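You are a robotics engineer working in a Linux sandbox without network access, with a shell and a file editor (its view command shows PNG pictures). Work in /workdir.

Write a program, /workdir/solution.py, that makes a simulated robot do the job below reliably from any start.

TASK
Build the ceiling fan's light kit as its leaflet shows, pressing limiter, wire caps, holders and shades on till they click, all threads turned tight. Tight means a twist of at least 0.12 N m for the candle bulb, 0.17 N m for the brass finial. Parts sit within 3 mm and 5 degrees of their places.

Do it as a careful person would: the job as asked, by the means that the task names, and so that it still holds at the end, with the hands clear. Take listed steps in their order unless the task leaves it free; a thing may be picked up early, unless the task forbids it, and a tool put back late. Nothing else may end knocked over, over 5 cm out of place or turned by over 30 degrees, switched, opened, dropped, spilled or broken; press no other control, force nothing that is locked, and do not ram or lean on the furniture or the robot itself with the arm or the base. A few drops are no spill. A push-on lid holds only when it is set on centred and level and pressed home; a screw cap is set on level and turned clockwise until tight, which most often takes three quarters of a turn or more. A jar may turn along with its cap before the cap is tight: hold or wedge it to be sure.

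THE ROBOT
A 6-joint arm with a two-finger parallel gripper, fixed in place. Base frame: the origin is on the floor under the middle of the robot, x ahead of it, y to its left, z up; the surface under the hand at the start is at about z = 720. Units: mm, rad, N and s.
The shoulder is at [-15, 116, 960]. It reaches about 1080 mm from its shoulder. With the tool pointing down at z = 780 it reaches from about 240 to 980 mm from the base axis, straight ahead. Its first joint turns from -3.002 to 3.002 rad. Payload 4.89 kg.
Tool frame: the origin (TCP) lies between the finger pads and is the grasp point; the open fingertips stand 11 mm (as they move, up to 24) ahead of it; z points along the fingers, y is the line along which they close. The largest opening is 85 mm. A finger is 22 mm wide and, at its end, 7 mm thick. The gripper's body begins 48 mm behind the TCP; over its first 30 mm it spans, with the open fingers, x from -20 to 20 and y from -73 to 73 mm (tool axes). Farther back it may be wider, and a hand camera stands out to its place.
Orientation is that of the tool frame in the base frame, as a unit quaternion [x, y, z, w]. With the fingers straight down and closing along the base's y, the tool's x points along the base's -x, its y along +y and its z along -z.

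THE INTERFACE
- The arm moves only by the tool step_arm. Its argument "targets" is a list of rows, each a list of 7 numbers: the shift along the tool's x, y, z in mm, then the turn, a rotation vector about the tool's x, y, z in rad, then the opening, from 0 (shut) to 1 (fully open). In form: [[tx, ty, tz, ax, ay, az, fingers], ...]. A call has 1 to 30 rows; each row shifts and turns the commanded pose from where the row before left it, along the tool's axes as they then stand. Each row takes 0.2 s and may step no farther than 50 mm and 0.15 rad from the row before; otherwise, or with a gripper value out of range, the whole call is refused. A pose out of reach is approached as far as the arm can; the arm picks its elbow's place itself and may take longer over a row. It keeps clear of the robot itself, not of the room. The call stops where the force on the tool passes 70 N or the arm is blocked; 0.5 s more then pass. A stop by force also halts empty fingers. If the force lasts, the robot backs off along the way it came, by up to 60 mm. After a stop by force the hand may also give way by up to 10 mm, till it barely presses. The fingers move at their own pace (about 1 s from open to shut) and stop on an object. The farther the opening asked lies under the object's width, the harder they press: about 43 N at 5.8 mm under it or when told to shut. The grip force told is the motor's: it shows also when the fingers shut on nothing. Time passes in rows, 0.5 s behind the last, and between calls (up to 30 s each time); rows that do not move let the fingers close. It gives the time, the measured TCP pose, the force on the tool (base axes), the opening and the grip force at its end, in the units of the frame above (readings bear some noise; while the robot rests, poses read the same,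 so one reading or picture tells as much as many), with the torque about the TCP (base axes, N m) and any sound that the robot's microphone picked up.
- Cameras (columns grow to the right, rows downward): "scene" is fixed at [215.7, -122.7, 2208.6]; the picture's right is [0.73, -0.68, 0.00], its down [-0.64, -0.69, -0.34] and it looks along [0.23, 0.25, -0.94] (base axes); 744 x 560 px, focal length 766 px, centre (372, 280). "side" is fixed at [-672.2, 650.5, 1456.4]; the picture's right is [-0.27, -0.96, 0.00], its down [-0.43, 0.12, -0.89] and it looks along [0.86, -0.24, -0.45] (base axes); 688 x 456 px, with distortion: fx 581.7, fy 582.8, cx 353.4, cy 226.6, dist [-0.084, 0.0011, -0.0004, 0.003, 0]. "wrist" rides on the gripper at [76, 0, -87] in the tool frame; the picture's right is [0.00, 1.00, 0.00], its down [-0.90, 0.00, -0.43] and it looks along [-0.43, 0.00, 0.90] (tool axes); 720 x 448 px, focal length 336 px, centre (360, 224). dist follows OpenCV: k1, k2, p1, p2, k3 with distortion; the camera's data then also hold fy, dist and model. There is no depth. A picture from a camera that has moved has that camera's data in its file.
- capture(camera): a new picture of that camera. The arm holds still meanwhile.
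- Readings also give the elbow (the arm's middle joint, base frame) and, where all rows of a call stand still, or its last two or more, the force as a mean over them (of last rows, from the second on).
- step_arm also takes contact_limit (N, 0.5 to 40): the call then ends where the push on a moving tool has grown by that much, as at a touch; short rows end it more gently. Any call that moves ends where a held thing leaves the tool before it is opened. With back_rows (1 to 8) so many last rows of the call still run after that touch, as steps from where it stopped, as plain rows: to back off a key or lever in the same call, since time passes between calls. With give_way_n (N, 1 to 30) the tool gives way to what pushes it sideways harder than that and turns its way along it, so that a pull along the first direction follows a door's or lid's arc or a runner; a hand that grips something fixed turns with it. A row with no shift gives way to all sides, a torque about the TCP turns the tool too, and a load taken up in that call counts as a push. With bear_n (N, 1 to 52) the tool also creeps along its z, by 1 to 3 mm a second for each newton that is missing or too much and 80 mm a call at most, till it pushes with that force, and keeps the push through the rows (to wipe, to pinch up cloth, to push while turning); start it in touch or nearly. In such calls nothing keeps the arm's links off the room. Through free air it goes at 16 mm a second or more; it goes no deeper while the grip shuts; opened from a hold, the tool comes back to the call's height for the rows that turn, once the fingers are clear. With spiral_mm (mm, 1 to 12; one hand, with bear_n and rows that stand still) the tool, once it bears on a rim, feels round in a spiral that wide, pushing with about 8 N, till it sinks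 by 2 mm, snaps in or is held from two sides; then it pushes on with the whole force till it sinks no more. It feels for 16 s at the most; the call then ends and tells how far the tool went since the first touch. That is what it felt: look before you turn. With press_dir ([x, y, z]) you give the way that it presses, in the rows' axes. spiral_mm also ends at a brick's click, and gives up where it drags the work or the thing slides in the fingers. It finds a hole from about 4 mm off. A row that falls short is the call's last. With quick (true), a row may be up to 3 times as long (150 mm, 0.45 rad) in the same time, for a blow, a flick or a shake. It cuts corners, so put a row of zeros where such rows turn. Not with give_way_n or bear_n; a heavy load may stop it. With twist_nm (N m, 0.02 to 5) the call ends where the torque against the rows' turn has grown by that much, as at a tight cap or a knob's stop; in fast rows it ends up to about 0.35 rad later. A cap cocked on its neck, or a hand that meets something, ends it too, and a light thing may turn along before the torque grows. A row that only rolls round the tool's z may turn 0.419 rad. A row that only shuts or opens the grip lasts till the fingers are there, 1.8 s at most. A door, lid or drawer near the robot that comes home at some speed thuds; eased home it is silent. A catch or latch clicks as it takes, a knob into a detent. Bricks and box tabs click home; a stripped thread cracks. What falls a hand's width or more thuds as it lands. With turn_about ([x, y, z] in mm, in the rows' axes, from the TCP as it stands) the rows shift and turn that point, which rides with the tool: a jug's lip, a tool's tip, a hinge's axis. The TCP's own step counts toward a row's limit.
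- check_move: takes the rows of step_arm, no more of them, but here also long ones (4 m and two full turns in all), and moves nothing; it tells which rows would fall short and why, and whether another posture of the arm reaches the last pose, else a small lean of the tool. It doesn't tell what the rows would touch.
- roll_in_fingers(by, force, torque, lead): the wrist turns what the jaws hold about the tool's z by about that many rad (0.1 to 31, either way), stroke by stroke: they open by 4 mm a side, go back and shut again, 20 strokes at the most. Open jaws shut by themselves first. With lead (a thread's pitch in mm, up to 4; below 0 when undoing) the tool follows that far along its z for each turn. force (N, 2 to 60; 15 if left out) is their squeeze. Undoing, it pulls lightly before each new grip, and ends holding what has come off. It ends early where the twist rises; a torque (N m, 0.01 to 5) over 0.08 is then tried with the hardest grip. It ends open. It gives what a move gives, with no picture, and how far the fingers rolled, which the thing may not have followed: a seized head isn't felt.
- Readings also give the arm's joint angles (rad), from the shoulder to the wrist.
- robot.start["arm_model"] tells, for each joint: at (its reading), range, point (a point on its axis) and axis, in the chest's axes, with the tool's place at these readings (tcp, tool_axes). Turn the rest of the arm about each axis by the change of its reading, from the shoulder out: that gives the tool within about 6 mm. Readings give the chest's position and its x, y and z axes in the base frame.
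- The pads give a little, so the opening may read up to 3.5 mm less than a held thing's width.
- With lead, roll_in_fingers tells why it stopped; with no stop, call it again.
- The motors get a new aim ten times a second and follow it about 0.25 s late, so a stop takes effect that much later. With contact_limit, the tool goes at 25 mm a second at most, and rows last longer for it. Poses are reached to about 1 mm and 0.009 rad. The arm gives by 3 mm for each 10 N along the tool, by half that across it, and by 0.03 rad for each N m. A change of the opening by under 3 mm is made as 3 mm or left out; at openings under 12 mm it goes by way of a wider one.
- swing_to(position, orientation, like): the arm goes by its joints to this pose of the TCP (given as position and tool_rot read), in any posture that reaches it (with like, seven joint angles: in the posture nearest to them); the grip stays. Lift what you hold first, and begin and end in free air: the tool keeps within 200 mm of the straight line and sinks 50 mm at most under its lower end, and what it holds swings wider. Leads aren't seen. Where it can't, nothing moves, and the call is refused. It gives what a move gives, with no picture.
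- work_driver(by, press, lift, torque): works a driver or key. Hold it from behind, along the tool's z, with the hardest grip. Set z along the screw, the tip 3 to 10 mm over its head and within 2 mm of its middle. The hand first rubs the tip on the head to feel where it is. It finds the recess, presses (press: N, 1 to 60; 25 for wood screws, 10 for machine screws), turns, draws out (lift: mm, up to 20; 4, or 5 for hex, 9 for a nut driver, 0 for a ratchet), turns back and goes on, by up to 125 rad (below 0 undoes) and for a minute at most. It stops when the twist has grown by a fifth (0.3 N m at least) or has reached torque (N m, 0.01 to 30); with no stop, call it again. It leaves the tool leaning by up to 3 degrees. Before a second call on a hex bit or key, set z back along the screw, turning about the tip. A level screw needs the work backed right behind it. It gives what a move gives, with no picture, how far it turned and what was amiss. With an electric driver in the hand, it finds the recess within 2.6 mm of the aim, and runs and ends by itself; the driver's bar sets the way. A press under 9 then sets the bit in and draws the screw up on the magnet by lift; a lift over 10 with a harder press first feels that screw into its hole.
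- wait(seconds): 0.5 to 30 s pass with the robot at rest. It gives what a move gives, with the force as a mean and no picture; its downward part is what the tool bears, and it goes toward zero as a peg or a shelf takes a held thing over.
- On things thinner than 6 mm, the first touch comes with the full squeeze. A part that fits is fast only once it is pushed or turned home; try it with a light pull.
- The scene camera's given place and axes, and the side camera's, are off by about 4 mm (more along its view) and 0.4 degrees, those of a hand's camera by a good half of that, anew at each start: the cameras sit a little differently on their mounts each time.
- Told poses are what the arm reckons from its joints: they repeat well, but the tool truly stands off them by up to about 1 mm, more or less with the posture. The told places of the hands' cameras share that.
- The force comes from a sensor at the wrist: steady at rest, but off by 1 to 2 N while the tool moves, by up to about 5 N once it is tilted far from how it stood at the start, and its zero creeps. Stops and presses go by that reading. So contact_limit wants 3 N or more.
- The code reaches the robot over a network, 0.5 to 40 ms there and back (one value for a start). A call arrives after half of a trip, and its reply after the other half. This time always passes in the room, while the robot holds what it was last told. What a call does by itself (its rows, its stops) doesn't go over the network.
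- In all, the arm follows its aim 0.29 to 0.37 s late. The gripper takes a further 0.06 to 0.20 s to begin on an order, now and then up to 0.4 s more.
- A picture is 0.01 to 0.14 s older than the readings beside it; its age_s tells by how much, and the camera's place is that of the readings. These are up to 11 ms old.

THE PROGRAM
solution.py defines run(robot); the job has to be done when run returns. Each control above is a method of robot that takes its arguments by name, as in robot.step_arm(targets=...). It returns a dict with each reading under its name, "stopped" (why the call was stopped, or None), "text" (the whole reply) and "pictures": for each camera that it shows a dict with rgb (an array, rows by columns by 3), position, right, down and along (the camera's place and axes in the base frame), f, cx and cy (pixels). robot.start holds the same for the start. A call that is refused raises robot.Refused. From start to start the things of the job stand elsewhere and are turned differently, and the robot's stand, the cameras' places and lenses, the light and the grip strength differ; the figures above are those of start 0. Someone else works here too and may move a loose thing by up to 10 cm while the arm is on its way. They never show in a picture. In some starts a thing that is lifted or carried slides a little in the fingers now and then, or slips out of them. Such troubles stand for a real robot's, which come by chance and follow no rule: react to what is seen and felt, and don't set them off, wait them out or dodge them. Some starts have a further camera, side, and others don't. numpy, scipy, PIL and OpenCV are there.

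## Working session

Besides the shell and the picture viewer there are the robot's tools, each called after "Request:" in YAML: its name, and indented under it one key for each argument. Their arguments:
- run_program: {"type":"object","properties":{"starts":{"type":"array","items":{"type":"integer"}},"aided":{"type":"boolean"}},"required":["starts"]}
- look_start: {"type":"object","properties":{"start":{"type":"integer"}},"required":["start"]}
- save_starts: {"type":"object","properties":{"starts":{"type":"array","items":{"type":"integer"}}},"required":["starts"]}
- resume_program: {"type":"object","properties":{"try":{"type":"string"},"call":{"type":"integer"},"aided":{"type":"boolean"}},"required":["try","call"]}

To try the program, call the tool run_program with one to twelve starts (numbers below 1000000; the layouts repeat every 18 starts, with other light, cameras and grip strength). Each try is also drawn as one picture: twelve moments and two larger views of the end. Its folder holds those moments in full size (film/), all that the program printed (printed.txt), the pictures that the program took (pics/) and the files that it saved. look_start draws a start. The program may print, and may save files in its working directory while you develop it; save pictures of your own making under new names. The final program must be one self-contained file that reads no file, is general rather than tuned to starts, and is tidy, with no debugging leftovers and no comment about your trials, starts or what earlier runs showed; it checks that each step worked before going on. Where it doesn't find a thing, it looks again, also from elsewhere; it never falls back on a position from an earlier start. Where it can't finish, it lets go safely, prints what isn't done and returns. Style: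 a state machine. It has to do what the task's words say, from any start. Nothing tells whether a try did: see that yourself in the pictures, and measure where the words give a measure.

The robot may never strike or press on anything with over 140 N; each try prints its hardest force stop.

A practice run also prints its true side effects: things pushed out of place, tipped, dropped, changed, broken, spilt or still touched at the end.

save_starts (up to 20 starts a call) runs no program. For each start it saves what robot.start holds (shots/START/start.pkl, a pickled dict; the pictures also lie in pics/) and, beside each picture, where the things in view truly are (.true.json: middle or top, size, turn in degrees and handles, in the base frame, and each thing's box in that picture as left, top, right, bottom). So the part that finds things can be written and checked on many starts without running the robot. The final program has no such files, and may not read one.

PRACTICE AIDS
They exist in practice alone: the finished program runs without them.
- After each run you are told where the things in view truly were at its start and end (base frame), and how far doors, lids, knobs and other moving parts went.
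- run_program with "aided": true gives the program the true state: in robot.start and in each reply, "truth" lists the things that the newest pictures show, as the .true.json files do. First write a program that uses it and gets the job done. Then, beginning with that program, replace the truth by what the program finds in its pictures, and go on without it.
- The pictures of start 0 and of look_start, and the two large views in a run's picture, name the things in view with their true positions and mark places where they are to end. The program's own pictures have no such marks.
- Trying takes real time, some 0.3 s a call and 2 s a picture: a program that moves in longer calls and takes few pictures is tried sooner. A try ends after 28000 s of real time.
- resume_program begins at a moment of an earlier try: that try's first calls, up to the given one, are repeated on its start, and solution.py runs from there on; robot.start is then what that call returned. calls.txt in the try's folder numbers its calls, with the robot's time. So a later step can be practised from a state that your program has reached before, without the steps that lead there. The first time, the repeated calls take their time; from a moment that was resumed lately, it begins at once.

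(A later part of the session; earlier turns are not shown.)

```bash
cd /workdir && cat src/35_search.py src/40_world.py
```

```text
# ---------------------------------------------------------------------------------------------- search

TABLE_HEIGHT = 720.0
TINTS = (("table", 0, 0), ("pale", 0.19, 0.04), ("wood", 0.41, -0.17), ("orange", 0.7, -0.55), ("brass", 0.36, -0.7),
         ("blue", -0.15, 0.5))


def chroma(rgb):
    """Red and blue against green, on a scale that does not depend on the brightness."""
    logs = np.log(rgb + 6)
    return logs[..., ::2] - logs[..., 1:2]


def tints_at(view, points):
    return chroma(view.sample(view.smooth(), view.project(points)[None])[0])


class Table:
    """The green table top. Its frame lies in the middle, with x along its length and y towards the back."""

    def __init__(self, view):
        red, blue = np.moveaxis(chroma(view.smooth(1.5)), 2, 0)
        green = -red - blue / 2
        green = np.clip((green - np.percentile(green, 10)) * 250, 0, 255).astype(np.uint8)
        top = cv2.threshold(green, 0, 1, cv2.THRESH_OTSU)[1] > 0
        patches = ndimage.label(ndimage.binary_opening(top & (blue < np.median(blue[top]) + 0.12), np.ones((5, 5))))[0]
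        sizes = np.bincount(patches[patches > 0])
        pixels = np.argwhere(sizes[patches] > 0.01 * sizes.max())[:, ::-1]
        centre, size, angle = cv2.minAreaRect(view.on_level(pixels, TABLE_HEIGHT)[:, :2].astype(np.float32))
        back = heading((angle + 90 * (size[0] > size[1])) * DEG)
        self.pose = frame((*centre, TABLE_HEIGHT), axes(UP, np.cross(back * np.sign(back[:2] @ centre), UP)))
        self.half = np.sort(size)[::-1] / 2

    @property
    def height(self):
        return self.pose[2, 3]

    def inset(self, points):
        """How far inside the outline the points lie."""
        return (self.half - np.abs(apply(inverse(self.pose), points)[..., :2])).min(-1)

    def level(self, place, floor=0.0):
        """The place, put flat on the table or on a floor so far over it."""
        return yawed(bearing(place[:3, 0]), (*place[:2, 3], self.height + floor))

    def tint(self, views):
        """The colour of the top as these views show it."""
        points = self.grid(20).reshape(-1, 3)
        return np.median(np.concatenate([tints_at(view, points)[view.shows(points)] for view in views]), 0)

    def widen(self, views, tint):
        """Takes in what these views show of the top beyond its outline."""
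        grid = self.grid(15, beyond=400)
        points = grid.reshape(-1, 3)
        green = np.any([(norm(tints_at(view, points) - tint) < 0.07) & (unit(view.eye - points)[:, 2] > 0.5)
                        & view.shows(points) for view in views], 0).reshape(grid.shape[:2])
        green = ndimage.binary_erosion(green, np.ones((3, 3)))
        green = ndimage.binary_propagation(green & (self.inset(grid) > 0), mask=green)
        spots = np.vstack([apply(inverse(self.pose), grid[green])[:, :2], self.half, -self.half])
        self.pose = self.pose @ frame((*(spots.min(0) + spots.max(0)) / 2, 0))
        self.half = np.ptp(spots, axis=0) / 2

    def grid(self, cell, level=0.0, beyond=0.0):
        x, y = np.meshgrid(*(np.arange(-half, half, cell) for half in self.half + beyond))
        return apply(self.pose, np.stack([x, y, np.full_like(x, level)], -1))


class Patches:
    """The colours of a view on a coarse grid, without those that the hand and the known things account for."""

    CELL = 2

    def __init__(self, view, table):
        self.view = view
        pixels = np.stack(np.meshgrid(*(np.arange(0, size, self.CELL) for size in view.size)), -1)
        self.rays = view.rays(pixels).astype(np.float32)
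        tints = chroma(view.smooth()[::self.CELL, ::self.CELL]) - view.calibration.table_tint
        self.colours = np.uint8(norm(tints[..., None, :] - np.float32([tint[1:] for tint in TINTS])).argmin(-1))
        self.open = ~ndimage.binary_dilation(self.covered(view.hand), iterations=2)
        self.open &= (table.inset(view.on_level(pixels, table.height + 10)) > 0) \
            | (table.inset(view.on_level(pixels, table.height + 100)) > 50)
        self.steep = self.open & (unit(self.rays)[..., 2] < -np.sin(28 * DEG))
        self.free = self.steep.copy()

    def coloured(self, name):
        return self.colours == [tint[0] for tint in TINTS].index(name)

    def covered(self, pieces):
        cover = np.zeros(self.colours.shape, bool)
        for piece in pieces:
            cells = self.view.project(corners(piece))[:, ::-1] / self.CELL
            low, high = np.clip([cells.min(0), cells.max(0) + 1], 0, cover.shape).astype(int)
            window = slice(low[0], high[0]), slice(low[1], high[1])
            hits = first_hits([piece], self.view.eye, self.rays[window].reshape(-1, 3))
            cover[window] |= np.isfinite(hits).reshape(high - low)
        return cover

    def account_for(self, pieces):
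        self.free &= ~ndimage.binary_dilation(self.covered(pieces), iterations=2)

    def share(self, colour, pieces, screens):
        """How much of what should show of these pieces has this colour."""
        cells = self.covered(pieces) & self.open
        if cells.any():
            rays = self.rays[cells]
            cells[cells] = first_hits(pieces, self.view.eye, rays) < first_hits(screens, self.view.eye, rays)
        return (self.coloured(colour) & cells).sum() / max(cells.sum(), 1)

    def strange(self, colour):
        """Whether a patch of this colour is left that nothing accounts for."""
        return ndimage.binary_erosion(self.coloured(colour) & self.free, np.ones((3, 3))).sum() > 4

    def votes(self, colour, points):
        """Whether each point is seen in this colour, and whether the table is seen through it."""
        cells = (self.view.project(points) / self.CELL).astype(np.float32)
        images = self.coloured(colour) & self.free, self.coloured("table") & self.free
        return [cv2.remap(image.astype(np.float32), cells, None, cv2.INTER_LINEAR) for image in images]


def template(pieces, level, cell):
    """Weighs the outline from above, of all that is over this level, against a band round it."""
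    reach = int(norm(skin(pieces, 40)[:, :2]).max() / cell) + 6
    x, y = np.meshgrid(*[np.arange(-3 * reach, 3 * reach + 1) * cell / 3] * 2)
    rays = np.column_stack([x.ravel(), y.ravel(), np.full(x.size, -5000.0)])
    inside = ndimage.binary_fill_holes((first_hits(pieces, UP * (level + 5000), rays) < 1).reshape(x.shape))[::3, ::3]
    band = ndimage.binary_dilation(inside, iterations=4) & ~inside
    return (inside / inside.sum() - 0.5 * band / band.sum()).astype(np.float32)


def likely_places(thing, patches, table):
    """Places at which the colours in the views suggest a thing like this one, the likeliest first."""
    kind = thing.kind
    cell = 6.0 if kind is LEAFLET else 3.0
    level, steps = (apply(thing.rest, UP * kind.level)[2], 24) if thing.better_rests else (kind.level, kind.steps)
    grid = table.grid(cell, thing.floor + level)
    seen, through = np.sum([patch.votes(kind.colour, grid) for patch in patches], 0)
    evidence = (seen - 2 * through) / (seen + 2 * through + 0.05)
    if ndimage.uniform_filter(evidence, 3).max() < 0.4:
        return []
    shape = template(thing.model, level, cell)
    angles, middle = np.arange(steps) * 360 / steps, (len(shape) // 2,) * 2
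    shapes = [cv2.warpAffine(shape, cv2.getRotationMatrix2D(middle, -angle, 1), shape.shape) for angle in angles]
    scores = np.array([cv2.filter2D(evidence, -1, shape, borderType=cv2.BORDER_CONSTANT) for shape in shapes])
    best, turns = scores.max(0), angles[scores.argmax(0)] * DEG
    peaks = map(tuple, np.argwhere((best == ndimage.maximum_filter(best, 7)) & (best > 0.55)))
    return [frame(grid[peak] - UP * level, table.pose[:3, :3] @ spin(UP * turns[peak]))
            for peak in sorted(peaks, key=lambda peak: -best[peak])]


# ----------------------------------------------------------------------------------------------- world

ON_TABLE = (8, 8, 0.7, 0.008, 0.008, 0.3)
RAISED_FLOORS = (73.5, 20.0, 3.5)
LEAST_SCORE, SURE_SCORE, MOST_LEAD, LEAST_SHARE = 0.34, 0.55, 0.2, 0.6


@dataclass(eq=False)
class Thing:
    """A thing in one of its rests, at a place on the table or on a floor so far over it. The places of parts mounted on
    it are in its frame. Its lead says how much better this rest has matched the pictures so far than any other. It
    remembers the poses of the tool at which it could not be taken."""
    kind: Kind
    place: np.ndarray
    rest: np.ndarray = field(default_factory=frame)
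    parts: list = field(default_factory=list)
    floor: float = 0.0
    seen_from: float = np.inf
    lead: float = 0.0
    lost: bool = False
    failed: tuple = ()

    @property
    def pose(self):
        return self.place @ self.rest

    @property
    def model(self):
        return placed(self.kind.pieces, self.rest) + [piece for part in self.parts for piece in part.pieces]

    @property
    def pieces(self):
        return placed(self.model, self.place)

    @property
    def middle(self):
        return apply(self.pose, self.kind.middle)

    @property
    def upright(self):
        return self.rest[2, 2] > 0.9

    @property
    def better_rests(self):
        """The rests that a fallen thing may be turned into, the best first."""
        rests = self.kind.rests + self.kind.falls
        return next((rests[:k] for k in range(len(self.kind.rests), len(rests)) if rests[k] is self.rest), ())

    def without(self, *parts):
        return replace(self, parts=[part for part in self.parts if part not in parts])

    def variants(self, falls):
        """The thing at this place in all its rests and in these falls, and all ways round. The ends of the limiter
        look alike, so it keeps the ones that it is taken to have."""
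        found = [replace(self, place=self.place @ yawed(turn), rest=rest, lead=self.lead * (rest is self.rest))
                 for rest in self.kind.rests + falls
                 for turn in all_round(1 if self.kind.round and abs(rest[2, 2]) > 0.99 else self.kind.ways)]
        return [other for other in found if self.kind is not LIMITER or other.pose[:3, 2] @ self.pose[:3, 2] > -0.5]

    def nudges(self):
        """The thing knocked a little to any side; the fitter also turned along with a bulb."""
        places = [shifted(self.place, 4 * heading(turn)) for turn in all_round(6)]
        if self.kind is FITTER:
            places += [self.place @ yawed(-turn * DEG, socket) @ frame(-socket)
                       for socket in SOCKETS for turn in (4, 8)]
        return [replace(self, place=place) for place in places]

    def exposure(self, view, screens):
        """The share of it that is neither hidden nor out of the picture."""
        return view.shows(apply(self.pose, self.kind.outline), screens).mean()

    def remoteness(self, view):
        """Grows with the error that a measurement from this view may have."""
        ray = view.eye - self.middle
        return ray @ ray / max(ray[2], 1)


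class World:
    """What is known of the table and the things on it. Things of an upset kind may have fallen over."""

    def __init__(self, table):
        self.table = table
        self.things = []
        self.held = None
        self.upset = set()

    def all(self, kind):
        return [thing for thing in self.things if thing.kind is kind]

    @property
    def fitter(self):
        return self.all(FITTER)[0]

    def falls(self, kind):
        return kind.falls if kind in self.upset else ()

    def screens(self, *without):
        return [piece for thing in self.things if not thing.lost and thing not in without for piece in thing.pieces]

    def missing(self, kind):
        """How many of this kind are nowhere known."""
        loose = [thing for thing in self.things if not thing.lost]
        mounted = [part for thing in self.things for part in thing.parts]
        return kind.count - sum(thing.kind is kind for thing in loose + mounted + [self.held] * bool(self.held))

    def bears(self, place, floor):
        """Whether there is something to lie on at this place and floor."""
        tops = [piece for thing in self.things if thing.floor < floor and not thing.lost for piece in thing.pieces]
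        return not floor or distances(tops, self.table.level(place, floor)[None, :3, 3], 9)[0] < 2

    def measure(self, guesses, patches, screens, thorough=False):
        """The best of these guesses at a thing, fitted to the views, or None if they bear none out."""
        def fitted(guess):
            return fit_pose(views, guess.model, self.table.level(guess.place, guess.floor), ON_TABLE, screens), guess

        views = [patch.view for patch in patches]
        tries = [fitted(guess) for guess in guesses]
        if thorough and max(fit.score for fit, _ in tries) < SURE_SCORE:
            tries += [fitted(guess) for guess in guesses[0].nudges()]
        merits = {pair: pair[0].score + pair[1].lead + 0.03 * (pair is tries[0]) for pair in tries}
        fit, guess = best = max(tries, key=merits.get)
        rivals = [merits[pair] for pair in tries if pair[1].rest is not guess.rest]
        lead = min(merits[best] - max(rivals), MOST_LEAD) if rivals else guess.lead
        found = replace(guess, place=fit.pose, seen_from=min(map(guess.remoteness, views)), lead=lead, lost=False)
        if fit.score > LEAST_SCORE - 0.05 * (fit.count > 500) and fit.count > 12:
            share = np.mean([patch.share(found.kind.colour, found.pieces, screens) for patch in patches])
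            if share > (LEAST_SHARE if fit.score < SURE_SCORE else LEAST_SHARE / 2):
                return found
        return None

    def guesses(self, kind, patches, floor):
        """Groups of guesses at things of this kind, the likeliest first. A shifted fitter stays the same way round."""
        parts = [part for thing in self.all(kind) for part in thing.parts]
        groups = []
        for rest in kind.rests[:1] + self.falls(kind):
            places = likely_places(Thing(kind, frame(), rest, parts, floor), patches, self.table)
            places = [place for place in places if self.bears(place, floor)][:max(self.missing(kind), 0) + 2]
            groups += [Thing(kind, place, parts=parts, floor=floor).variants(self.falls(kind)) for place in places]
        if kind is FITTER and self.all(FITTER):
            groups = [[max(group, key=lambda guess: guess.place[:3, 0] @ self.fitter.place[:3, 0])] for group in groups]
        if kind is BULB:
            groups += [[Thing(kind, rack.place @ frame(hole), IN_RACK)]
                       for rack in self.all(RACK) for hole in RACK_HOLES]
        return groups

    def search(self, kinds, patches, settled=(), most_views=3, floor=0.0):
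        """Looks for things in what the known ones do not account for. A raised floor is the top of a known thing, so
        there only the mounted parts are left out."""
        settled = list(settled)
        for patch in patches:
            patch.free = patch.steep.copy()
            patch.account_for(self.fitter.pieces[len(FITTER.pieces):] if floor else self.screens())
        for kind in kinds:
            if not any(patch.strange(kind.colour) for patch in patches):
                continue
            for group in self.guesses(kind, patches, floor):
                screens = self.screens()
                merit = {patch: group[0].exposure(patch.view, screens) ** 2 / group[0].remoteness(patch.view)
                         for patch in patches}
                best = sorted(patches, key=merit.get, reverse=True)[:most_views]
                best = [patch for patch in best if merit[patch] > 0.4 * merit[best[0]]]
                found = best and group[0].exposure(best[0].view, screens) > 0.55 and self.measure(group, best, screens)
                if found and self.adopt(found, settled):
                    for patch in patches:
                        patch.account_for(found.pieces)

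    def search_again(self, kinds, patches):
        """Looks for what is missing; the parts with a colour of their own also on top of other things."""
        self.search([kind for kind in kinds if self.missing(kind) > 0], patches)
        for kind, floor in itertools.product((LIMITER, CAP, FINIAL), RAISED_FLOORS):
            if kind in kinds and self.missing(kind) > 0:
                self.search([kind], patches, floor=floor)

    def adopt(self, found, settled):
        """Takes a find into the world, in the place of a lost thing if there is one. A find that is one too many casts
        doubt on itself and on those near by that are not among the settled ones."""
        def away(thing):
            return norm(thing.middle - found.middle)

        others = self.all(found.kind)
        around = self.screens(*self.all(RACK)) if found.rest is IN_RACK else self.screens()
        if any(away(thing) < 10 for thing in others if not thing.lost) \
                or distances(around, apply(found.pose, found.kind.outline), 0).min() < -4:
            return False
        lost = [thing for thing in others if thing.lost]
        if self.missing(found.kind) <= 0:
            doubted = [thing for thing in others if thing not in settled and away(thing) < 160]
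            for thing in doubted + [found]:
                thing.lost = True
            self.things += [found] * bool(doubted and found.kind.grip)
            return False
        if lost:
            thing = min(lost, key=away)
            vars(thing).update(vars(found))
        else:
            thing = found
            self.things.append(thing)
        settled.append(thing)
        return True

    def review(self, view, wanted=None):
        """Checks the things that a view shows, and follows those that were moved. The wanted one is measured anew."""
        patch, settled = Patches(view, self.table), []
        for thing in self.things:
            screens = self.screens(thing)
            if thing.lost or thing.exposure(view, screens) < (0.2 if thing is wanted else 0.7):
                continue
            if thing is not wanted and thing.remoteness(view) > 650:
                continue
            falls = self.falls(thing.kind)
            in_doubt = thing is wanted and thing.kind.grip and (falls or thing.seen_from > 260)
            guesses = [thing] + (thing.variants(falls) if in_doubt else [])
            found = self.measure(guesses, [patch], screens, thorough=thing is wanted)
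            thing.lost = not found
            if found:
                settled.append(thing)
                if thing is wanted or found.seen_from < thing.seen_from or norm(found.middle - thing.middle) > 4:
                    vars(thing).update(vars(found))
        self.search([kind for kind in SEARCH_ORDER if kind.grip or self.missing(kind)], [patch], settled)
        return patch
```

```bash
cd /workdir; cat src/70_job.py
```

```text
# --------------------------------------------------------------------------------------- state machine

MOST_SETBACKS, MOST_PLANS = 8, 25


@dataclass(eq=False)
class Seat:
    """One step of the leaflet: a part of this kind at this place on the fitter."""
    kind: Kind
    place: np.ndarray
    part: Thing = None
    slant: np.ndarray = field(default_factory=lambda: np.zeros(3))
    rocks: bool = False
    fixed: bool = False
    done: bool = False
    clicks: int = 0
    plans: int = 0
    misses: int = 0
    pushes: int = 0
    setbacks: int = 0

    @property
    def askew(self):
        """Whether the part has to be pushed level before it can be pressed on; that is no use if it merely rocks."""
        fixing = self.kind.fixing
        return isinstance(fixing, Snap) and fixing.rim and norm(self.slant) > 5 * DEG and not self.rocks


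class Job(Operator):
    """The states of the job. Each does one step and returns the next state."""

    def __init__(self, robot):
        super().__init__(robot)
        self.seats = []
        self.seat = Seat(FITTER, np.zeros(3))
        self.part = self.goal = self.seat_pose = None
        self.jams = 0

    def run(self):
        state = self.survey
        while state:
            try:
                state = state()
            except (Setback, self.robot.Refused) as trouble:
                print(f"{self.seat.kind.name}: {trouble}")
                self.seat.setbacks += 1
                state = self.recover if self.seat.setbacks <= MOST_SETBACKS + 3 else self.report

    # ---- finding things

    def scan(self, shift):
        """Takes pictures all over the part of the table that the arm reaches."""
        table, views = self.world.table, []
        for row, depth in enumerate((110 + shift, 370 + shift)):
            for along in np.arange(-2, 3)[::(-1) ** row] * 240 + shift:
                target = apply(table.pose, np.array([along, depth - table.half[1], 0]))
                angles = [(tilt * DEG, bearing(-target) + shift / 150) for tilt in (13, 20, 27, 34, 41, 48)]
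                if self.go_to_look(target, 440, angles):
                    views.append(self.picture())
        return views

    def circle_fitter(self):
        """Takes close pictures of the fitter from all sides."""
        target, front, views = self.world.fitter.place[:3, 3] + UP * 75, bearing(-self.world.table.pose[:3, 1]), []
        for azimuth, tilt in ((0, 40), (-70, 20), (-130, 38), (-170, 15), (130, 15), (80, 40), (0, 5)):
            angles = [(share * tilt * DEG, front + (azimuth + turn) * DEG)
                      for share in (1, 0.6) for turn in (0, 20, -20)]
            if any(self.go_to_look(target, distance, angles) for distance in (260, 300, 350)):
                views.append(self.picture())
        return views

    def survey(self):
        """Finds the fitter, calibrates the wrist camera on it, and then finds all else."""
        if self.seat.setbacks:
            self.world = World(Table(View(self.robot.capture(camera="scene")["pictures"]["scene"])))
        world, table = self.world, self.world.table
        views = self.scan(shift=40 * self.seat.setbacks % 130)
        if not views:
            raise Setback("the camera cannot be taken over the table")
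        self.calibration.table_tint = table.tint(views)
        table.widen(views, self.calibration.table_tint)
        world.search((LEAFLET, FITTER), [Patches(view, table) for view in views], most_views=1)
        if world.missing(FITTER):
            raise Setback("it is not to be seen")
        close = self.circle_fitter()
        if len(close) < 4:
            raise Setback("it cannot be seen from enough sides")
        fit = calibrate(close, FITTER.pieces, world.fitter.place)
        if fit.score < LEAST_SCORE:
            self.calibration.correction, self.calibration.zoom = np.eye(4), 1.0
            raise Setback("the pictures of it do not agree")
        table.pose[2, 3], world.things = fit.pose[2, 3], []
        world.search(SEARCH_ORDER, [Patches(view, table) for view in views + close])
        if world.missing(FITTER):
            raise Setback("it is no longer where it was seen")
        fitter = world.fitter.place
        self.seats = [Seat(kind, place) for kind in BUILD_ORDER
                      for place in sorted(kind.mount.places, key=lambda place: -norm(apply(fitter, place)[:2]))]
        return self.search

    def search(self):
        """Looks for lost things round their last places, and for what is still missing all over the table."""
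        world = self.world
        for thing in [thing for thing in world.things if thing.lost]:
            self.look_round(thing)
        for shift in (0, 110):
            if any(world.missing(kind) > 0 for kind in ((FITTER, self.seat.kind) if self.seat.plans else SEARCH_ORDER)):
                world.search_again(SEARCH_ORDER, [world.review(view) for view in self.scan(shift)])
                world.upset |= {kind for kind in SEARCH_ORDER if world.missing(kind) > 0}
        if world.fitter.lost:
            raise Setback("the fitter is not to be seen")
        world.things = [thing for thing in world.things if not thing.lost]
        if not (world.held or self.seat.part or world.all(self.seat.kind)):
            self.seat.setbacks += MOST_SETBACKS // 2
            raise Setback("it is not to be seen")
        return self.carry if world.held else self.choose

    def look_round(self, thing):
        """Looks from several sides at the place where a lost thing was last."""
        patches = []
        for turn, tilt in ((0, 13), (80, 22), (-80, 22), (0, 40), (150, 15), (-110, 35), (110, 35)):
            angles = [((tilt + more) * DEG, bearing(-thing.middle) + turn * DEG) for more in (0, 10, 20, 30)]
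            if thing.lost and self.go_to_look(thing.place[:3, 3], 430, angles):
                patches.append(self.look())
                if thing.lost and self.fell_on_seat(thing, patches[-1]):
                    return
                self.world.search_again([thing.kind], patches)

    def fell_on_seat(self, thing, patch):
        """Tells whether a part that slipped out of the fingers has fallen onto its seat; if so, it is left there."""
        seat, fitter = self.seat, self.world.fitter
        if thing is not self.dropped or thing.kind is not seat.kind or seat.part or fitter.lost:
            return False
        fit, screens = self.fit_on_seat(patch.view, Thing(seat.kind, frame()))
        if fit.score < SURE_SCORE or not self.on_seat(fit) \
                or patch.share(seat.kind.colour, placed(seat.kind.pieces, fit.pose), screens) < LEAST_SHARE:
            return False
        seat.part, seat.fixed = Thing(seat.kind, frame()), not seat.kind.fixing
        self.note_part(fit)
        fitter.parts.append(seat.part)
        self.world.things.remove(thing)
        return True

    # ---- moving parts

    def choose(self):
        """Decides on the next step, and on the part and the grasp for it."""
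        if all(seat.done for seat in self.seats):
            return self.inspect
        self.seat = seat = next(seat for seat in self.seats if not seat.done)
        if seat.plans >= MOST_PLANS:
            return self.give_up
        if not seat.plans:
            seat.clicks = self.arm.clicks
        seat.plans += 1
        if seat.part and not self.world.fitter.lost:
            if seat.fixed:
                return self.check
            return self.screw if isinstance(seat.kind.fixing, Thread) else self.level if seat.askew else self.snap
        if any(thing.lost for thing in self.world.things) or not self.world.all(seat.kind):
            return self.search
        self.part, self.grasp, self.goal = next_move(self.world, self.arm.aim, seat.kind, seat.place)
        return self.fetch

    def fetch(self):
        """Comes down to the part in two stages, looking at it before each, and takes it."""
        part, grasp, rest = self.part, self.grasp, self.part.rest
        planned = self.planner().pick_pose(part, grasp)
        lead_in = -planned[:3, 2] * LEAD_IN
        self.travel(self.planner().hover(shifted(planned, lead_in)))
        for close in (False, True):
            if close:
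                self.arm.grip(grasp.opening)
                self.creep(shifted(self.planner().pick_pose(part, grasp), lead_in))
            self.look(part)
            tool = self.planner().pick_pose(part, grasp)
            change = difference(planned, tool)
            if part.lost or part.rest is not rest or norm(change[:3]) > 12 or norm(change[3:]) > 0.3 \
                    or self.planner(part).room_to_take(tool, grasp, part.kind) < -1:
                self.withdraw()
                return self.choose
        if grasp.push is not None:
            self.push_out(part, grasp)
            return self.choose
        self.take(part, grasp)
        self.jams = 0
        return self.carry

    def carry(self):
        """Brings the part over its seat, and on down to just above it."""
        seat = self.seat
        self.seat_pose = self.planner().seating(seat.kind, self.grasp, seat.place) if self.goal == "seat" else None
        if self.seat_pose is None:
            return self.park
        planned = self.over_seat()
        self.travel(self.planner().hover(planned, self.load))
        self.look_at_fitter()
        self.check_way_to_seat(planned)
        self.travel(self.planner().hover(self.over_seat(), self.load))
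        self.creep(self.over_seat())
        return self.insert

    def over_seat(self):
        """The pose of the tool with the part just clear over its seat."""
        return shifted(self.world.fitter.place @ self.seat_pose @ self.grasp.tool, UP * self.seat.kind.mount.clear)

    def check_way_to_seat(self, planned):
        kind, over, rise = self.seat.kind, self.over_seat(), UP * self.seat.kind.mount.clear
        if norm(difference(planned, over)[:3]) > 25 \
                or self.planner().access(shifted(over, -rise), self.grasp, kind, rise) < -2:
            raise Setback("the way to the seat is not as planned")

    def park(self):
        """Puts the part down at a free place."""
        part, handy = self.world.held, self.goal != "aside"
        parking = self.planner().parking(part, self.grasp, handy) or self.planner().parking(part, self.grasp, False)
        if not parking:
            raise Setback("there is no place to put the part down")
        new, turn = parking
        self.travel(self.planner().hover(shifted(new.pose @ turn @ self.grasp.tool, UP * LIFT), self.load))
        self.look()
        tool = new.pose @ turn @ self.grasp.tool
        if self.planner().access(tool, self.grasp, part.kind) < -2 \
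                or distances(self.planner().pieces, apply(new.pose, part.kind.outline), 10).min() < 8:
            raise Setback("the place to put the part down is no longer free")
        self.creep(shifted(tool, UP * 12))
        if self.feel(shifted(tool, -UP * 2)) > 9:
            raise Setback("the part met something on its way down")
        self.world.things.append(new)
        self.release()
        return self.choose

    def insert(self):
        """Lines the part up with its seat by sight, and lowers it until it rests there."""
        seat, mount, fitter = self.seat, self.seat.kind.mount, self.world.fitter
        for _ in range(3):
            planned = self.arm.aim
            self.look_at_fitter()
            self.check_way_to_seat(planned)
            change = difference(planned, self.over_seat())
            self.run_through(between(planned, self.over_seat(), 5, 0.05))
            if norm(change[:3]) < 1.5 and norm(change[3:]) < 0.03:
                break
        at_rest = shifted(self.over_seat(), -UP * mount.clear)
        if not self.lower(at_rest, mount):
            self.jams += 1
            self.goal = "seat" if self.jams < 3 else "handy"
            raise Setback("it does not go into its seat")
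        if isinstance(seat.kind.fixing, Snap) and seat.kind.fixing.held:
            clicked = self.press(seat.clicks, at_rest[2, 3] - (mount.rest - mount.home) - 3)
            if not clicked and seat.kind is LIMITER and LIMITER in self.world.upset:
                return self.turn_over
        seat.part, seat.fixed = Thing(seat.kind, self.seat_pose), not seat.kind.fixing or self.arm.clicks > seat.clicks
        fitter.parts.append(seat.part)
        self.release()
        return self.choose

    def turn_over(self):
        """Takes a limiter that has tumbled and does not click to be upside down, and out of its seat again."""
        part = self.world.held
        part.rest, self.goal = LIMITER.falls[-1], "handy"
        self.grasp = self.taken = Grasp(inverse(part.rest) @ self.grasp.tool, self.grasp.width)
        self.withdraw()
        return self.park

    # ---- fastening

    def come_over(self, point, opening, closed, spare=0.0):
        """Brings the upright hand over the part on its seat. Returns the pose that puts the fingertips at this point,
        which is given from the part's foot along the fitter's axes."""
        def tool():
            return fitter.place @ shifted(on_part, seat.part.place[:3, 3])

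        seat, fitter = self.seat, self.world.fitter
        tips = apply(fitter.place, seat.part.place[:3, 3] + point)
        planned = self.planner(seat.part).from_above(tips, opening, closed, spare)
        on_part = shifted(inverse(fitter.place) @ planned, -seat.part.place[:3, 3])
        if seat.misses:
            self.look_from_aside()
            self.find_part()
            self.travel(self.planner().hover(planned))
            self.look_at_fitter()
        else:
            self.travel(self.planner().hover(planned))
            self.find_part()
        if norm(difference(planned, tool())[:2]) > 15:
            raise Setback("the fitter is not where it was")
        top = max(seat.kind.height + 30 * norm(seat.slant), seat.kind.mount.entry - seat.part.place[2, 3])
        above = UP * (top - point[2] + 12)
        self.arm.grip(opening)
        self.creep(shifted(tool(), above))
        self.look_at_fitter()
        self.arm.go(shifted(tool(), above))
        return tool()

    def fit_on_seat(self, view, part):
        """The best fit of the part on its seat, and the pieces that may hide it there."""
        def best_fit(tilts):
            guesses = [fitter.place @ frame(seat.place + UP * z, spin(tilt) @ part.place[:3, :3])
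                       for z in np.arange(mount.home, mount.rest + mount.binds, 3.5) for tilt in tilts]
            return max((fit_pose([view], seat.kind.pieces, guess, ON_SEAT, screens) for guess in guesses), key=score_of)

        seat, fitter, mount = self.seat, self.world.fitter, self.seat.kind.mount
        screens = self.world.screens(fitter) + fitter.without(part).pieces
        fit, may_hang = best_fit([np.zeros(3)]), seat.kind is HOLDER and not seat.fixed
        if may_hang or fit.score < (LEAST_SCORE if seat.fixed else SURE_SCORE):
            askew = best_fit([heading(turn) * tilt * DEG for turn in all_round(8) for tilt in (8, 16)])
            fit = askew if askew.score > fit.score + (0 if may_hang else 0.1) else fit
        return fit, screens

    def on_seat(self, fit):
        foot = apply(inverse(self.world.fitter.place), fit.pose[:3, 3])
        return fit.score > LEAST_SCORE and fit.count >= 12 and norm((foot - self.seat.place)[:2]) < 4

    def note_part(self, fit):
        """Notes how high the part stands on its seat, and how it leans. Returns its pose on the fitter."""
        seat, pose = self.seat, inverse(self.world.fitter.place) @ fit.pose
        seat.part.place = frame(seat.place + UP * pose[2, 3], seat.part.place[:3, :3])
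        seat.slant, seat.misses = pose[:3, 2] * (1, 1, 0), 0
        return pose

    def find_part(self):
        """Makes sure that the part is on its seat. Returns its pose on the fitter."""
        seat = self.seat
        fit = self.fit_on_seat(self.look_at_fitter().view, seat.part)[0]
        if self.on_seat(fit):
            return self.note_part(fit)
        if fit.count < 12:
            raise Setback("its seat is hidden")
        seat.misses += 1
        if seat.misses < 3:
            raise Setback("it is not to be seen on its seat")
        self.world.fitter.parts.remove(seat.part)
        seat.part, seat.slant, seat.misses = None, np.zeros(3), 0
        raise Setback("it is not on its seat")

    def look_from_aside(self):
        """Takes the camera to where it sees the part on its seat at a slant, each time from another side."""
        target = apply(self.world.fitter.place, self.seat.part.middle)
        azimuth = bearing(-target) + ((self.seat.setbacks + 1) % 3 - 1) * 55 * DEG
        self.go_to_look(target, 280, [(tilt * DEG, azimuth) for tilt in (38, 28, 18, 8)])

    def snap(self):
        """Presses the part on with the fingertips until it clicks."""
        seat, snap = self.seat, self.seat.kind.fixing
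        tool = self.come_over(unit(seat.place) * snap.aside + UP * snap.top, snap.opening, snap.opening)
        if seat.askew:
            self.withdraw()
            return self.choose
        seat.rocks = False
        if self.feel(shifted(tool, -UP * 5)) > 10 + seat.kind.height - snap.top:
            raise Setback("it stands too high to be pressed on")
        seat.fixed = self.press(seat.clicks, tool[2, 3] - (seat.part.place[2, 3] - seat.kind.mount.home) - 14)
        self.leave(UP * LIFT * 1.4)
        if not seat.fixed:
            raise Setback("it did not click")
        return self.check

    def level(self):
        """Pushes down the high side of a part that hangs askew."""
        seat, rim, slant, foot = self.seat, self.seat.kind.fixing.rim, self.seat.slant, self.seat.part.place[2, 3]
        tool = self.come_over(UP * seat.kind.height - unit(slant) * rim, 0, 0)
        if seat.askew and slant @ seat.slant > 0:
            self.feel(tool)
            height, push = self.arm.pose[2, 3], min(1.5 * rim * norm(seat.slant) + 2.5 * seat.pushes, 17)
            self.move(between(self.arm.aim, shifted(self.arm.pose, -UP * push), 2), rest=3)
            self.ease_off()
            seat.pushes = seat.pushes + 1 if self.arm.pose[2, 3] > height - 2 else 0
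        self.leave(UP * LIFT)
        seat.fixed = self.arm.clicks > seat.clicks
        self.arm.grip(FULL_OPENING)
        seat.rocks = self.find_part()[2, 3] > foot - 2
        return self.choose

    def screw(self):
        """Screws the part on and turns it tight."""
        kind, thread = self.seat.kind, self.seat.kind.fixing
        tool = self.come_over(UP * thread.tips, kind.grip.width + PLAY + 3, kind.grip.width, spare=2.0)
        if self.feel(tool, step=2.5) > 3:
            raise Setback("the fingers met something on their way round it")
        travel = kind.mount.rest - kind.mount.home
        self.seat.fixed = self.run_in(thread, travel / thread.pitch + 2.5) and self.tighten(thread)
        self.arm.grip(kind.grip.width + PLAY + 3)
        self.leave(UP * LIFT)
        if not self.seat.fixed:
            raise Setback("it is not tight")
        return self.check

    def check(self):
        """Looks whether the part sits at its place."""
        seat = self.seat
        home = seat.place + UP * seat.kind.mount.home
        target = apply(self.world.fitter.place, seat.part.middle)
        if seat.setbacks or norm((self.arm.pose[:3, 3] - target)[:2]) > 40:
            self.look_from_aside()
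        self.arm.grip(FULL_OPENING)
        pose = self.find_part()
        if norm(pose[:3, 3] - home) > 3.5 or angle_between(pose[:3, 2], UP) > 5 * DEG:
            seat.fixed = not (seat.kind.fixing and seat.setbacks)
            raise Setback("it does not seem to sit at its place")
        seat.part.place, seat.done = frame(home, seat.part.place[:3, :3]), True
        return self.choose

    # ---- trouble and the end

    def withdraw(self):
        """Backs off to where the hand can travel."""
        if self.planner().rise_needed(self.arm.aim, self.load) > 0:
            self.leave(UP * LIFT * 2 if self.world.held else -self.arm.aim[:3, 2] * LEAD_IN)

    def recover(self):
        if self.part in self.world.things:
            self.part.failed, self.part = self.part.failed + (self.grasp.tool,), None
        self.withdraw()
        if self.seat.setbacks > MOST_SETBACKS:
            return self.give_up
        if not self.seats:
            return self.survey
        if self.world.held:
            return self.search if self.world.fitter.lost else self.carry
        return self.choose

    def give_up(self):
        if self.world.held:
            self.goal = "aside"
            self.park()
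        return self.report

    def inspect(self):
        """Leaves the hand clear above the finished kit."""
        target = self.world.fitter.place[:3, 3] + UP * 120
        self.go_to_look(target, 380, [(tilt * DEG, bearing(-target)) for tilt in (25, 13)])
        self.look(self.world.fitter)
        return self.report

    def report(self):
        undone = [seat.kind.name for seat in self.seats if not seat.done] if self.seats else ["all of the kit"]
        print("Not done: " + ", ".join(undone) if undone else "The light kit is built.")


def run(robot):
    Job(robot).run()
```

```bash
cd /workdir && cat dev/lg.sh; W=170 dev/lg.sh 062_start65 | head -60; ls runs/062_start65; cat runs/062_start65/printed.txt | tail -20
```

```text
#!/bin/bash
# compact log: lg.sh run [from] [to]
cat /workdir/runs/$1*/log.txt | sed -n "${2:-1},${3:-9999}p" | grep -vE "CHOOSE|contact_limit" | sed -E 's/ real [0-9]+s//; s/origin moved \(tool axes\) //; s/scores \[ *([0-9]+)[ 0-9]*\]/s\1/; s/ +/ /g; s/\[ /[/g; s/ \]/]/g; s/step_arm //; s/truth-est/te/; s/-0\.([] ])/0\1/g; s/^\[[0-9]+s (c[0-9]+ p[0-9]+)\]/\1/; s/expected middle/exp/' | cut -c1-${W:-170}
c0 p0 SURVEY fitter
c52 p17 SEARCH fitter
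c109 p36 plan limiter [892.7 5.1 730.9] seat tilt 0 w 24 lean 0
c109 p36 FETCH limiter
c114 p37 saw limiter [1.2 -0.6 -0.1 0.1 0.1 -0.3] score 0.84 n74 
c117 p38 saw limiter [-0.1 -0.1 0.4 0 0 0.2] score 0.80 n84 
c120 p38 feel short 0.3 F [0.2, -0.1, 0.3]
c123 p38 CARRY limiter
c128 p38 in hand: [-0.3 0. -0.1 0 -0.1 -0.1] still 0.69 slid 0.70 52 
c128 p39 saw fitter [0.2 0.2 0 -0.2 0 0] score 0.73 n617 
c131 p39 INSERT limiter
c132 p39 in hand: [0. -0.2 0 0.2 0. 0.] still 0.63 slid 0.68 52 
c132 p40 saw fitter [-0.2 0. 0.1 0.2 0. 0.] score 0.70 n733 
c135 p40 feel short 7.2 F [0.0, -0.1, 0.1]
c136 p40 {'bear_n': 24} [575.2, 188.2, 828.2] F [-5.3, -1.4, 22.0] o 24.0 heard: snap
c140 p40 CHECK limiter
c142 p41 saw fitter [0.2 0.1 0. 0. 0 0] score 0.70 n997 
c142 p41 part off home [0 0.1 -0.1] tilt 1.9 2 0.72 60 
c142 p41 plan wire cap [729.4 268.6 728.] handy tilt 96 w 14 lean 0
c142 p41 FETCH wire cap
c145 p42 saw wire cap [0.6 -0.2 0 0. 0. -0.4] score 0.65 n45 
c149 p43 saw wire cap [0.2 0. 0.3 0.1 0. 0.5] score 0.70 n79 
c152 p43 feel short 0.1 F [-0.3, -0.1, 0.3]
c155 p43 CARRY wire cap
c155 p43 PARK wire cap
c158 p43 in hand: [-0.2 -0.2 -0.1 0. 0 -0.6] still 0.83 slid 0.82 58 
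c162 p44 feel short 2.3 F [0.2, -0.2, 0.0]
c165 p44 plan wire cap [624.1 623.7 727.9] seat tilt 96 w 14 lean 36
c165 p44 FETCH wire cap
c168 p45 saw wire cap [0.2 0.5 0.1 0. 0. 1.2] score 0.68 n34 
c172 p46 saw wire cap [0.1 0.2 0.2 0 0 -1.2] score 0.57 n48 
c175 p46 feel short -0.1 F [-1.0, 0.2, 0.1]
c178 p46 CARRY wire cap
c183 p46 in hand: [0.1 0 0.1 0. 0. 0.] still 0.90 slid 0.90 16 
c183 p47 saw fitter [0.1 0 0.5 0.1 0 0.] score 0.60 n660 
c186 p47 INSERT wire cap
c187 p47 in hand: [0. 0. 0. 0 0. 0.] still 0.87 slid 0.88 16 
c187 p48 saw fitter [0. -0.5 0.2 -0.1 0 0.1] score 0.53 n1068 
c190 p48 feel short 6.8 F [2.5, 0.6, 2.0]
c193 p48 SNAP wire cap
c196 p49 saw fitter [-0.2 0 -0.7 0.1 -0.1 -0.1] score 0.71 n950 
c196 p49 part off home [0.2 -0.2 1.5] tilt 0.1 2 0.85 52 
c200 p50 saw fitter [0. -0.1 -0.1 0.1 0.1 0.] score 0.73 n632 
c202 p50 feel short 4.5 F [-0.1, 0.4, 0.6]
c203 p50 {'bear_n': 24} [557.7, 234.4, 841.8] F [-3.3, 0.0, 23.5] o 0.0 heard: snap
c206 p50 CHECK wire cap
c208 p51 saw fitter [-0.2 0.3 0. -0.1 0 0] score 0.71 n953 
c208 p51 part off home [-0.2 0.2 1.4] tilt 0.6 2 0.82 54 
c208 p51 plan wire cap [667.1 353.3 728.] handy tilt 96 w 14 lean 0
c208 p51 FETCH wire cap
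c211 p52 saw wire cap [-0.1 0.3 0 -0.1 0 0.] score 0.66 n45 
c215 p53 saw wire cap [0.2 -0.3 0.2 0. 0. 0.3] score 0.73 n79 
c218 p53 feel short 0.2 F [0.5, -0.4, 0.0]
c221 p53 CARRY wire cap
c221 p53 PARK wire cap
c226 p53 in hand: [-0.2 -0.3 -0.2 0. 0 -0.9] still 0.86 slid 0.87 66 
c230 p54 feel short 2.2 F [0.1, 0.2, 0.4]
c233 p54 plan wire cap [624.1 623.7 727.9] seat tilt 96 w 14 lean 36
c233 p54 FETCH wire cap
c236 p55 saw wire cap [0.5 0.8 0.1 0. 0. 1.3] score 0.66 n36 
calls.txt
d
film
film.png
log.txt
pics
printed.txt
solution.py
state_108.pkl
state_140.pkl
state_141.pkl
state_165.pkl
state_193.pkl
state_207.pkl
state_233.pkl
state_249.pkl
state_251.pkl
state_276.pkl
state_304.pkl
state_320.pkl
state_323.pkl
state_349.pkl
state_350.pkl
state_377.pkl
state_399.pkl
state_430.pkl
state_431.pkl
state_462.pkl
state_463.pkl
state_495.pkl
state_496.pkl
state_554.pkl
wire cap: the part slipped out of the fingers
holder: it is not to be seen
holder: it is not to be seen
Not done: holder, bulb, bulb, bulb, bulb, shade, shade, shade, shade
```

```bash
cd /workdir && cat dev/rl.py; cat dev/crop.py; cat dev/debug.py | head -120; W=170 dev/lg.sh 062_start65 | grep -nE "SEARCH|SURVEY|RECOVER|plan holder"
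```

```text
exec(open('/workdir/dev/dlib.py').read())
KN={k.name:k for k in SEARCH_ORDER}
def th(t):
    k=KN[t['kind']]; r=next((r for r in list(k.rests+k.falls)+[IN_RACK] if np.allclose(r,t['rest'])),t['rest'])
    return Thing(k,t['place'],r,[th(p) for p in t['parts']],t.get('floor',0),t['seen'],t.get('lead',0),t['lost'])
def world_of(s):
    w=World(Table.__new__(Table)); w.table.pose,w.table.half=s['table']; w.things=[th(t) for t in s['things']]; w.held=s['held'] and th(s['held']); w.upset={KN[n] for n in s.get('upset',[])}; return w
def pic(run,n):
    run=sorted(glob.glob(f'/workdir/runs/{run}*'))[0]
    d=pickle.load(open(f'{run}/d/{n:03d}.pkl','rb')); s=d['state']; cal=Calibration(); vars(cal).update(s['cal'])
    p=dict(d['pic']); p['rgb']=cv2.imdecode(p['rgb'],-1); v=View(p,cal,d['opening']); w=world_of(s)
    g=s['grasp'] and Grasp(*s['grasp']); return v,w,g,d
def zoomed(v,items,centre,half=60,scale=4,screens=()):
    c=np.round(v.project(centre)).astype(int); x0,y0=np.clip(c-half,0,v.size-2*half)
    crop=(x0,y0,x0+2*half,y0+2*half)
    return overlay(v,items,scale,screens,crop)
# crop.py run:pic:x,y,z[:half] ... -> v/m.png (raw crops round a point)
exec(open('/workdir/dev/rl.py').read())
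ims=[]
for a in sys.argv[1:]:
    run,n,p,*h=a.split(':'); v,w,g,d=pic(run,int(n)); half=int(h[0]) if h else 50
    c=np.array([float(x) for x in p.split(',')]) if ',' in p else next(t for t in w.things if t.kind.name.endswith(p)).middle
    im=zoomed(v,[],c,half,max(200//half,1)); im=cv2.resize(im,(400,400)); cv2.putText(im,f'{run} {n}',(4,14),0,0.5,(0,255,255)); ims.append(im)
while len(ims)%3: ims.append(ims[0]*0)
cv2.imwrite('/workdir/v/m.png',np.vstack([np.hstack(ims[i:i+3]) for i in range(0,len(ims),3)]))


# ======== dev only
import pickle,time as _time,os
np.set_printoptions(precision=1,suppress=True,linewidth=200)
LOG=open('log.txt','w'); _T0=_time.time(); CUR={'n':0,'job':None,'calls':0}
def log(*a):
    j=CUR['job']; print(f"[{j.arm.reading.get('time',0):.0f}s c{CUR['calls']} p{CUR['n']}]" if j else '',*a,file=LOG,flush=True)
def d6(c): return np.array2string(np.r_[c[:3],c[3:]/DEG])
def snapshot(j):
    th=lambda t:dict(kind=t.kind.name,place=t.place,rest=t.rest,parts=[th(p) for p in t.parts],seen=t.seen_from,lost=t.lost,lead=t.lead,floor=t.floor)
    w=j.world
    return dict(table=(w.table.pose,w.table.half),things=[th(t) for t in w.things],held=w.held and th(w.held),grasp=j.grasp and (j.grasp.tool,j.grasp.width),cal=dict(vars(j.calibration),told_mounts=[j.calibration.told_mount]),
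                seats=[(s.kind.name,s.place,s.part is not None,s.done,s.fixed) for s in j.seats],upset=[k.name for k in w.upset],aim=j.arm.aim,width=j.arm.width,taken=getattr(j,'taken',None) and j.taken.tool)
def restore(j,d):
    KN={k.name:k for k in SEARCH_ORDER}
    def th(t):
        k=KN[t['kind']]; r=next((r for r in list(k.rests+k.falls)+[IN_RACK] if np.allclose(r,t['rest'])),t['rest'])
        return Thing(k,t['place'],r,[th(p) for p in t['parts']],t.get('floor',0),t['seen'],t.get('lead',0),t['lost'])
    w=j.world; w.table.pose,w.table.half=d['table']; w.things=[th(t) for t in d['things']]; vars(j.calibration).update(d['cal']); w.held=d['held'] and th(d['held']); w.upset={KN[n] for n in d.get('upset',[])}; j.grasp=j.taken=d['grasp'] and Grasp(*d['grasp'])
    j.seats=[Seat(KN[n],p,fixed=x[0] if x else f,done=f) for n,p,h,f,*x in d['seats']]
    for s,(n,p,h,f,*x) in zip(j.seats,d['seats']):
        if h: s.part=next(q for q in w.fitter.parts if q.kind is s.kind and norm(q.place[:2,3]-p[:2])<1)
class Spy:
    def __init__(s,r): s.r=r; s.start=r.start; s.Refused=r.Refused
    def __getattr__(s,name):
        def call(**k):
            r=getattr(s.r,name)(**k); CUR['calls']+=1
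            if name=='check_move':
                if r.get('would fall short'): log('   SHORT',r['would fall short'][-200:])
                return r
            if name!='capture': CUR['move']=CUR['calls']; CUR.setdefault('tw',[]).append(r['wrist_torque'][2])
            if name!='capture' and (r.get('stopped') or 'heard' in r['text'] or 'out of reach' in r['text'] or 'leant' in r['text'] or name=='roll_in_fingers' or 'bear_n' in k):
                extra=[l for l in r['text'].split('\n') if not l.startswith(('time','position','tool_rot','force','wrist_torque','opening','grip_force','joint angles','elbow','chest','joints allow','truth','mean force'))]
                log('  ',name,{a:b for a,b in k.items() if a not in('targets','press_dir')},r['position'],'F',r['force'],'o',r['opening'],' | '.join(extra).replace("the commanded pose now lies on the row's line, as far along as the tool got",'')[:260])
            if name=='capture': CUR['pic']=r['pictures']['wrist']; CUR['truth']=r.get('truth')
            return r
        return call
def wrap(cls,name,after=None,before=None):
    f=getattr(cls,name)
    def g(self,*a,**k):
        b=before(self,*a,**k) if before else None
        r=f(self,*a,**k)
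        if after: after(self,r,b,*a,**k)
        return r
    g.__name__=name; setattr(cls,name,g)
LIMIT,MAXSET=9999,99
class DevStop(BaseException): pass
def _state(name):
    def before(j):
        log(name.upper(),j.seat.kind.name,f'real {_time.time()-_T0:.0f}s')
        if _time.time()-_T0>LIMIT or j.seat.setbacks>MAXSET: log('DEV STOP'); raise DevStop
        if name=='choose': pickle.dump(snapshot(j),open(f"state_{CUR['move']}.pkl",'wb'))
    wrap(Job,name,before=before)
for _n in 'survey search choose fetch carry park insert turn_over snap level screw check recover give_up inspect'.split(): _state(_n)
wrap(Job,'choose',after=lambda j,r,b:r.__name__=='fetch' and log('   plan',j.part.kind.name,j.part.middle,j.goal,'tilt',round(angle_between(j.part.rest[:3,2],UP)/DEG),'w',round(j.grasp.width),'lean',round(angle_between((j.part.pose@j.grasp.tool)[:3,2],-UP)/DEG)))
def _pic(j,view,b):
    os.makedirs('d',exist_ok=True); CUR['n']+=1; p=dict(CUR['pic']); p['rgb']=cv2.imencode('.png',p['rgb'])[1]
    pickle.dump(dict(pic=p,tool=j.arm.pose,opening=j.arm.opening,truth=CUR['truth'],state=snapshot(j),before=b),open(f"d/{CUR['n']:03d}.pkl",'wb'))
wrap(Operator,'picture',after=_pic,before=lambda j:j.grasp and j.grasp.tool)
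_fit=fit_pose; FITS=[]
def fit_pose(*a,**k):
    f=_fit(*a,**k); FITS.append(f); return f
TN={'finial':'brass finial','fitter':'fan light fitter','cover':'hub cover','holder':'shade holder','bulb':'candle bulb','shade':'glass shade','wire cap':'wire cap'}
def vs_truth(kind,pose,R=np.eye(3)):
    m=apply(pose,kind.middle); c=[t for t in CUR.get('truth') or [] if t['name']==TN.get(kind.name)]
    if not c: return ''
    t=min(c,key=lambda t:norm(t['centre']-m)); return f"truth-est {(t['centre']-m)@R} tilt {t['tilt']}/{angle_between(pose[:3,2],UP)/DEG:.0f}"
def _mg(j,r,old,view):
    t=view.tool; a,b=inverse(old),inverse(j.grasp.tool)
    log('   in hand: origin moved (tool axes)',d6(difference(a,b)),'still %.2f slid %.2f'%(FITS[0].score,max(f.score for f in FITS[1:])),FITS[0].count,'SLID' if j.taken is j.grasp else '',vs_truth(j.world.held.kind,t@b,t[:3,:3]))
wrap(Operator,'measure_grasp',before=lambda j,v:(FITS.clear(),j.grasp.tool)[1],after=_mg)
def _rv(w,r,old,view,wanted=None):
    if wanted in old: log('   saw',wanted.kind.name,'LOST' if wanted.lost else d6(difference(old[wanted][0],wanted.place)),getattr(wanted,'_s',''),vs_truth(wanted.kind,wanted.pose))
    for t in w.things:
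        if t not in old: log('   NEW',t.kind.name,t.middle)
        elif t is not wanted and (t.lost!=old[t][2] or norm(t.middle-old[t][1])>6): log('   other',t.kind.name,'LOST' if t.lost else 'moved',old[t][1],t.middle,getattr(t,'_s',''))
wrap(World,'review',before=lambda w,v,wanted=None:{t:(t.place,t.middle,t.lost) for t in w.things},after=_rv)
def _ms(w,r,b,guesses,*a,**k):
    f=max(FITS,key=lambda f:f.score); guesses[0]._s=f'score {f.score:.2f} n{f.count}'
wrap(World,'measure',before=lambda *a,**k:FITS.clear(),after=_ms)
wrap(Operator,'feel',after=lambda j,r,b,*a,**k:log('   feel short',round(r,1),'F',j.arm.reading['force']))
wrap(Operator,'ease_off',before=lambda j:j.arm.reading['force'][2]>8 and CUR.get('lv') and log('   pushed',j.arm.pose[:3,3],j.arm.reading['force']))
wrap(Job,'level',before=lambda j:CUR.update(lv=1),after=lambda j,r,b:CUR.update(lv=0))
_ti=Operator.tighten
def _tighten(j,thread):
    CUR['tw']=[]; r=_ti(j,thread); log('   twists',CUR['tw'],r); return r
Operator.tighten=_tighten
_leave=Operator.leave
def _lv(j,step):
    if j.world.held and j.world.held is not CUR.get('ref') and BIAS:
        CUR['ref']=j.world.held; g=j.grasp; j.arm.follow([],rest=1); v=j.picture(); j.grasp=g; v.hand=v.hand[:11]; t=v.tool; k=j.world.held.kind
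        f=_fit([v],placed(k.pieces,inverse(g.tool)),t,(3,1,3,.02,.06,.05),placed(finger_model(j.arm.opening-2.5),t),along=t[:3,:3]); m=apply(inverse(g.tool),k.middle)
        log('   BIAS at grip: middle',apply(inverse(t)@f.pose,m)-m,'turn',difference(np.eye(4),inverse(t)@f.pose)[3:]/DEG,'expected middle',m,'opening',j.arm.opening,round(f.score,2))
    if not j.world.held: CUR['ref']=None
    _leave(j,step)
Operator.leave=_lv; BIAS=False
_rt=Operator.run_through
def _run_through(j,poses,rest=1):
    try: _rt(j,poses,rest)
    except Setback:
        log('   residual',d6(difference(j.arm.pose,poses[-1])),'goal',poses[-1][:3,3],np.round(solve_arm([poses[-1]])[0][0],2).tolist(),j.arm.reading['text'].replace('\n',' | ')[:900]); raise
Operator.run_through=_run_through
_fp=Job.find_part
wrap(Operator,'look_at_fitter',after=lambda j,r,b:CUR.update(nf=len(FITS)))
def _find(j):
    s=j.seat
    try: return _fp(j)
    finally:
        n=max(len(FITS)-CUR.get('nf',0),1); f=max(FITS[-n:],key=lambda f:f.score); p=inverse(j.world.fitter.place)@f.pose
        log('   part off home',p[:3,3]-s.place-UP*s.kind.mount.home,'tilt',round(angle_between(p[:3,2],UP)/DEG,1),n,round(float(f.score),2),f.count,vs_truth(s.kind,f.pose))
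Job.find_part=_find
_print=print
def print(*a,**k):
    _print(*a,**k)
    if 'file' not in k: log('!!',*a)
RESUME=None
def run(robot):
    start=robot.start
    if RESUME and start['time']>1:
1:c0 p0 SURVEY fitter
2:c52 p17 SEARCH fitter
67:c249 p56 RECOVER wire cap
68:c249 p56 SEARCH wire cap
148:c400 p80 plan holder [614.9 6.5 731.1] seat tilt 0 w 58 lean 0
165:c432 p85 plan holder [648.2 -99.6 730.9] seat tilt 0 w 58 lean 0
182:c464 p90 plan holder [880.3 -189.6 730.9] seat tilt 0 w 58 lean 0
199:c497 p95 SEARCH holder
201:c555 p114 RECOVER holder
202:c555 p114 SEARCH holder
204:c612 p133 RECOVER holder
```

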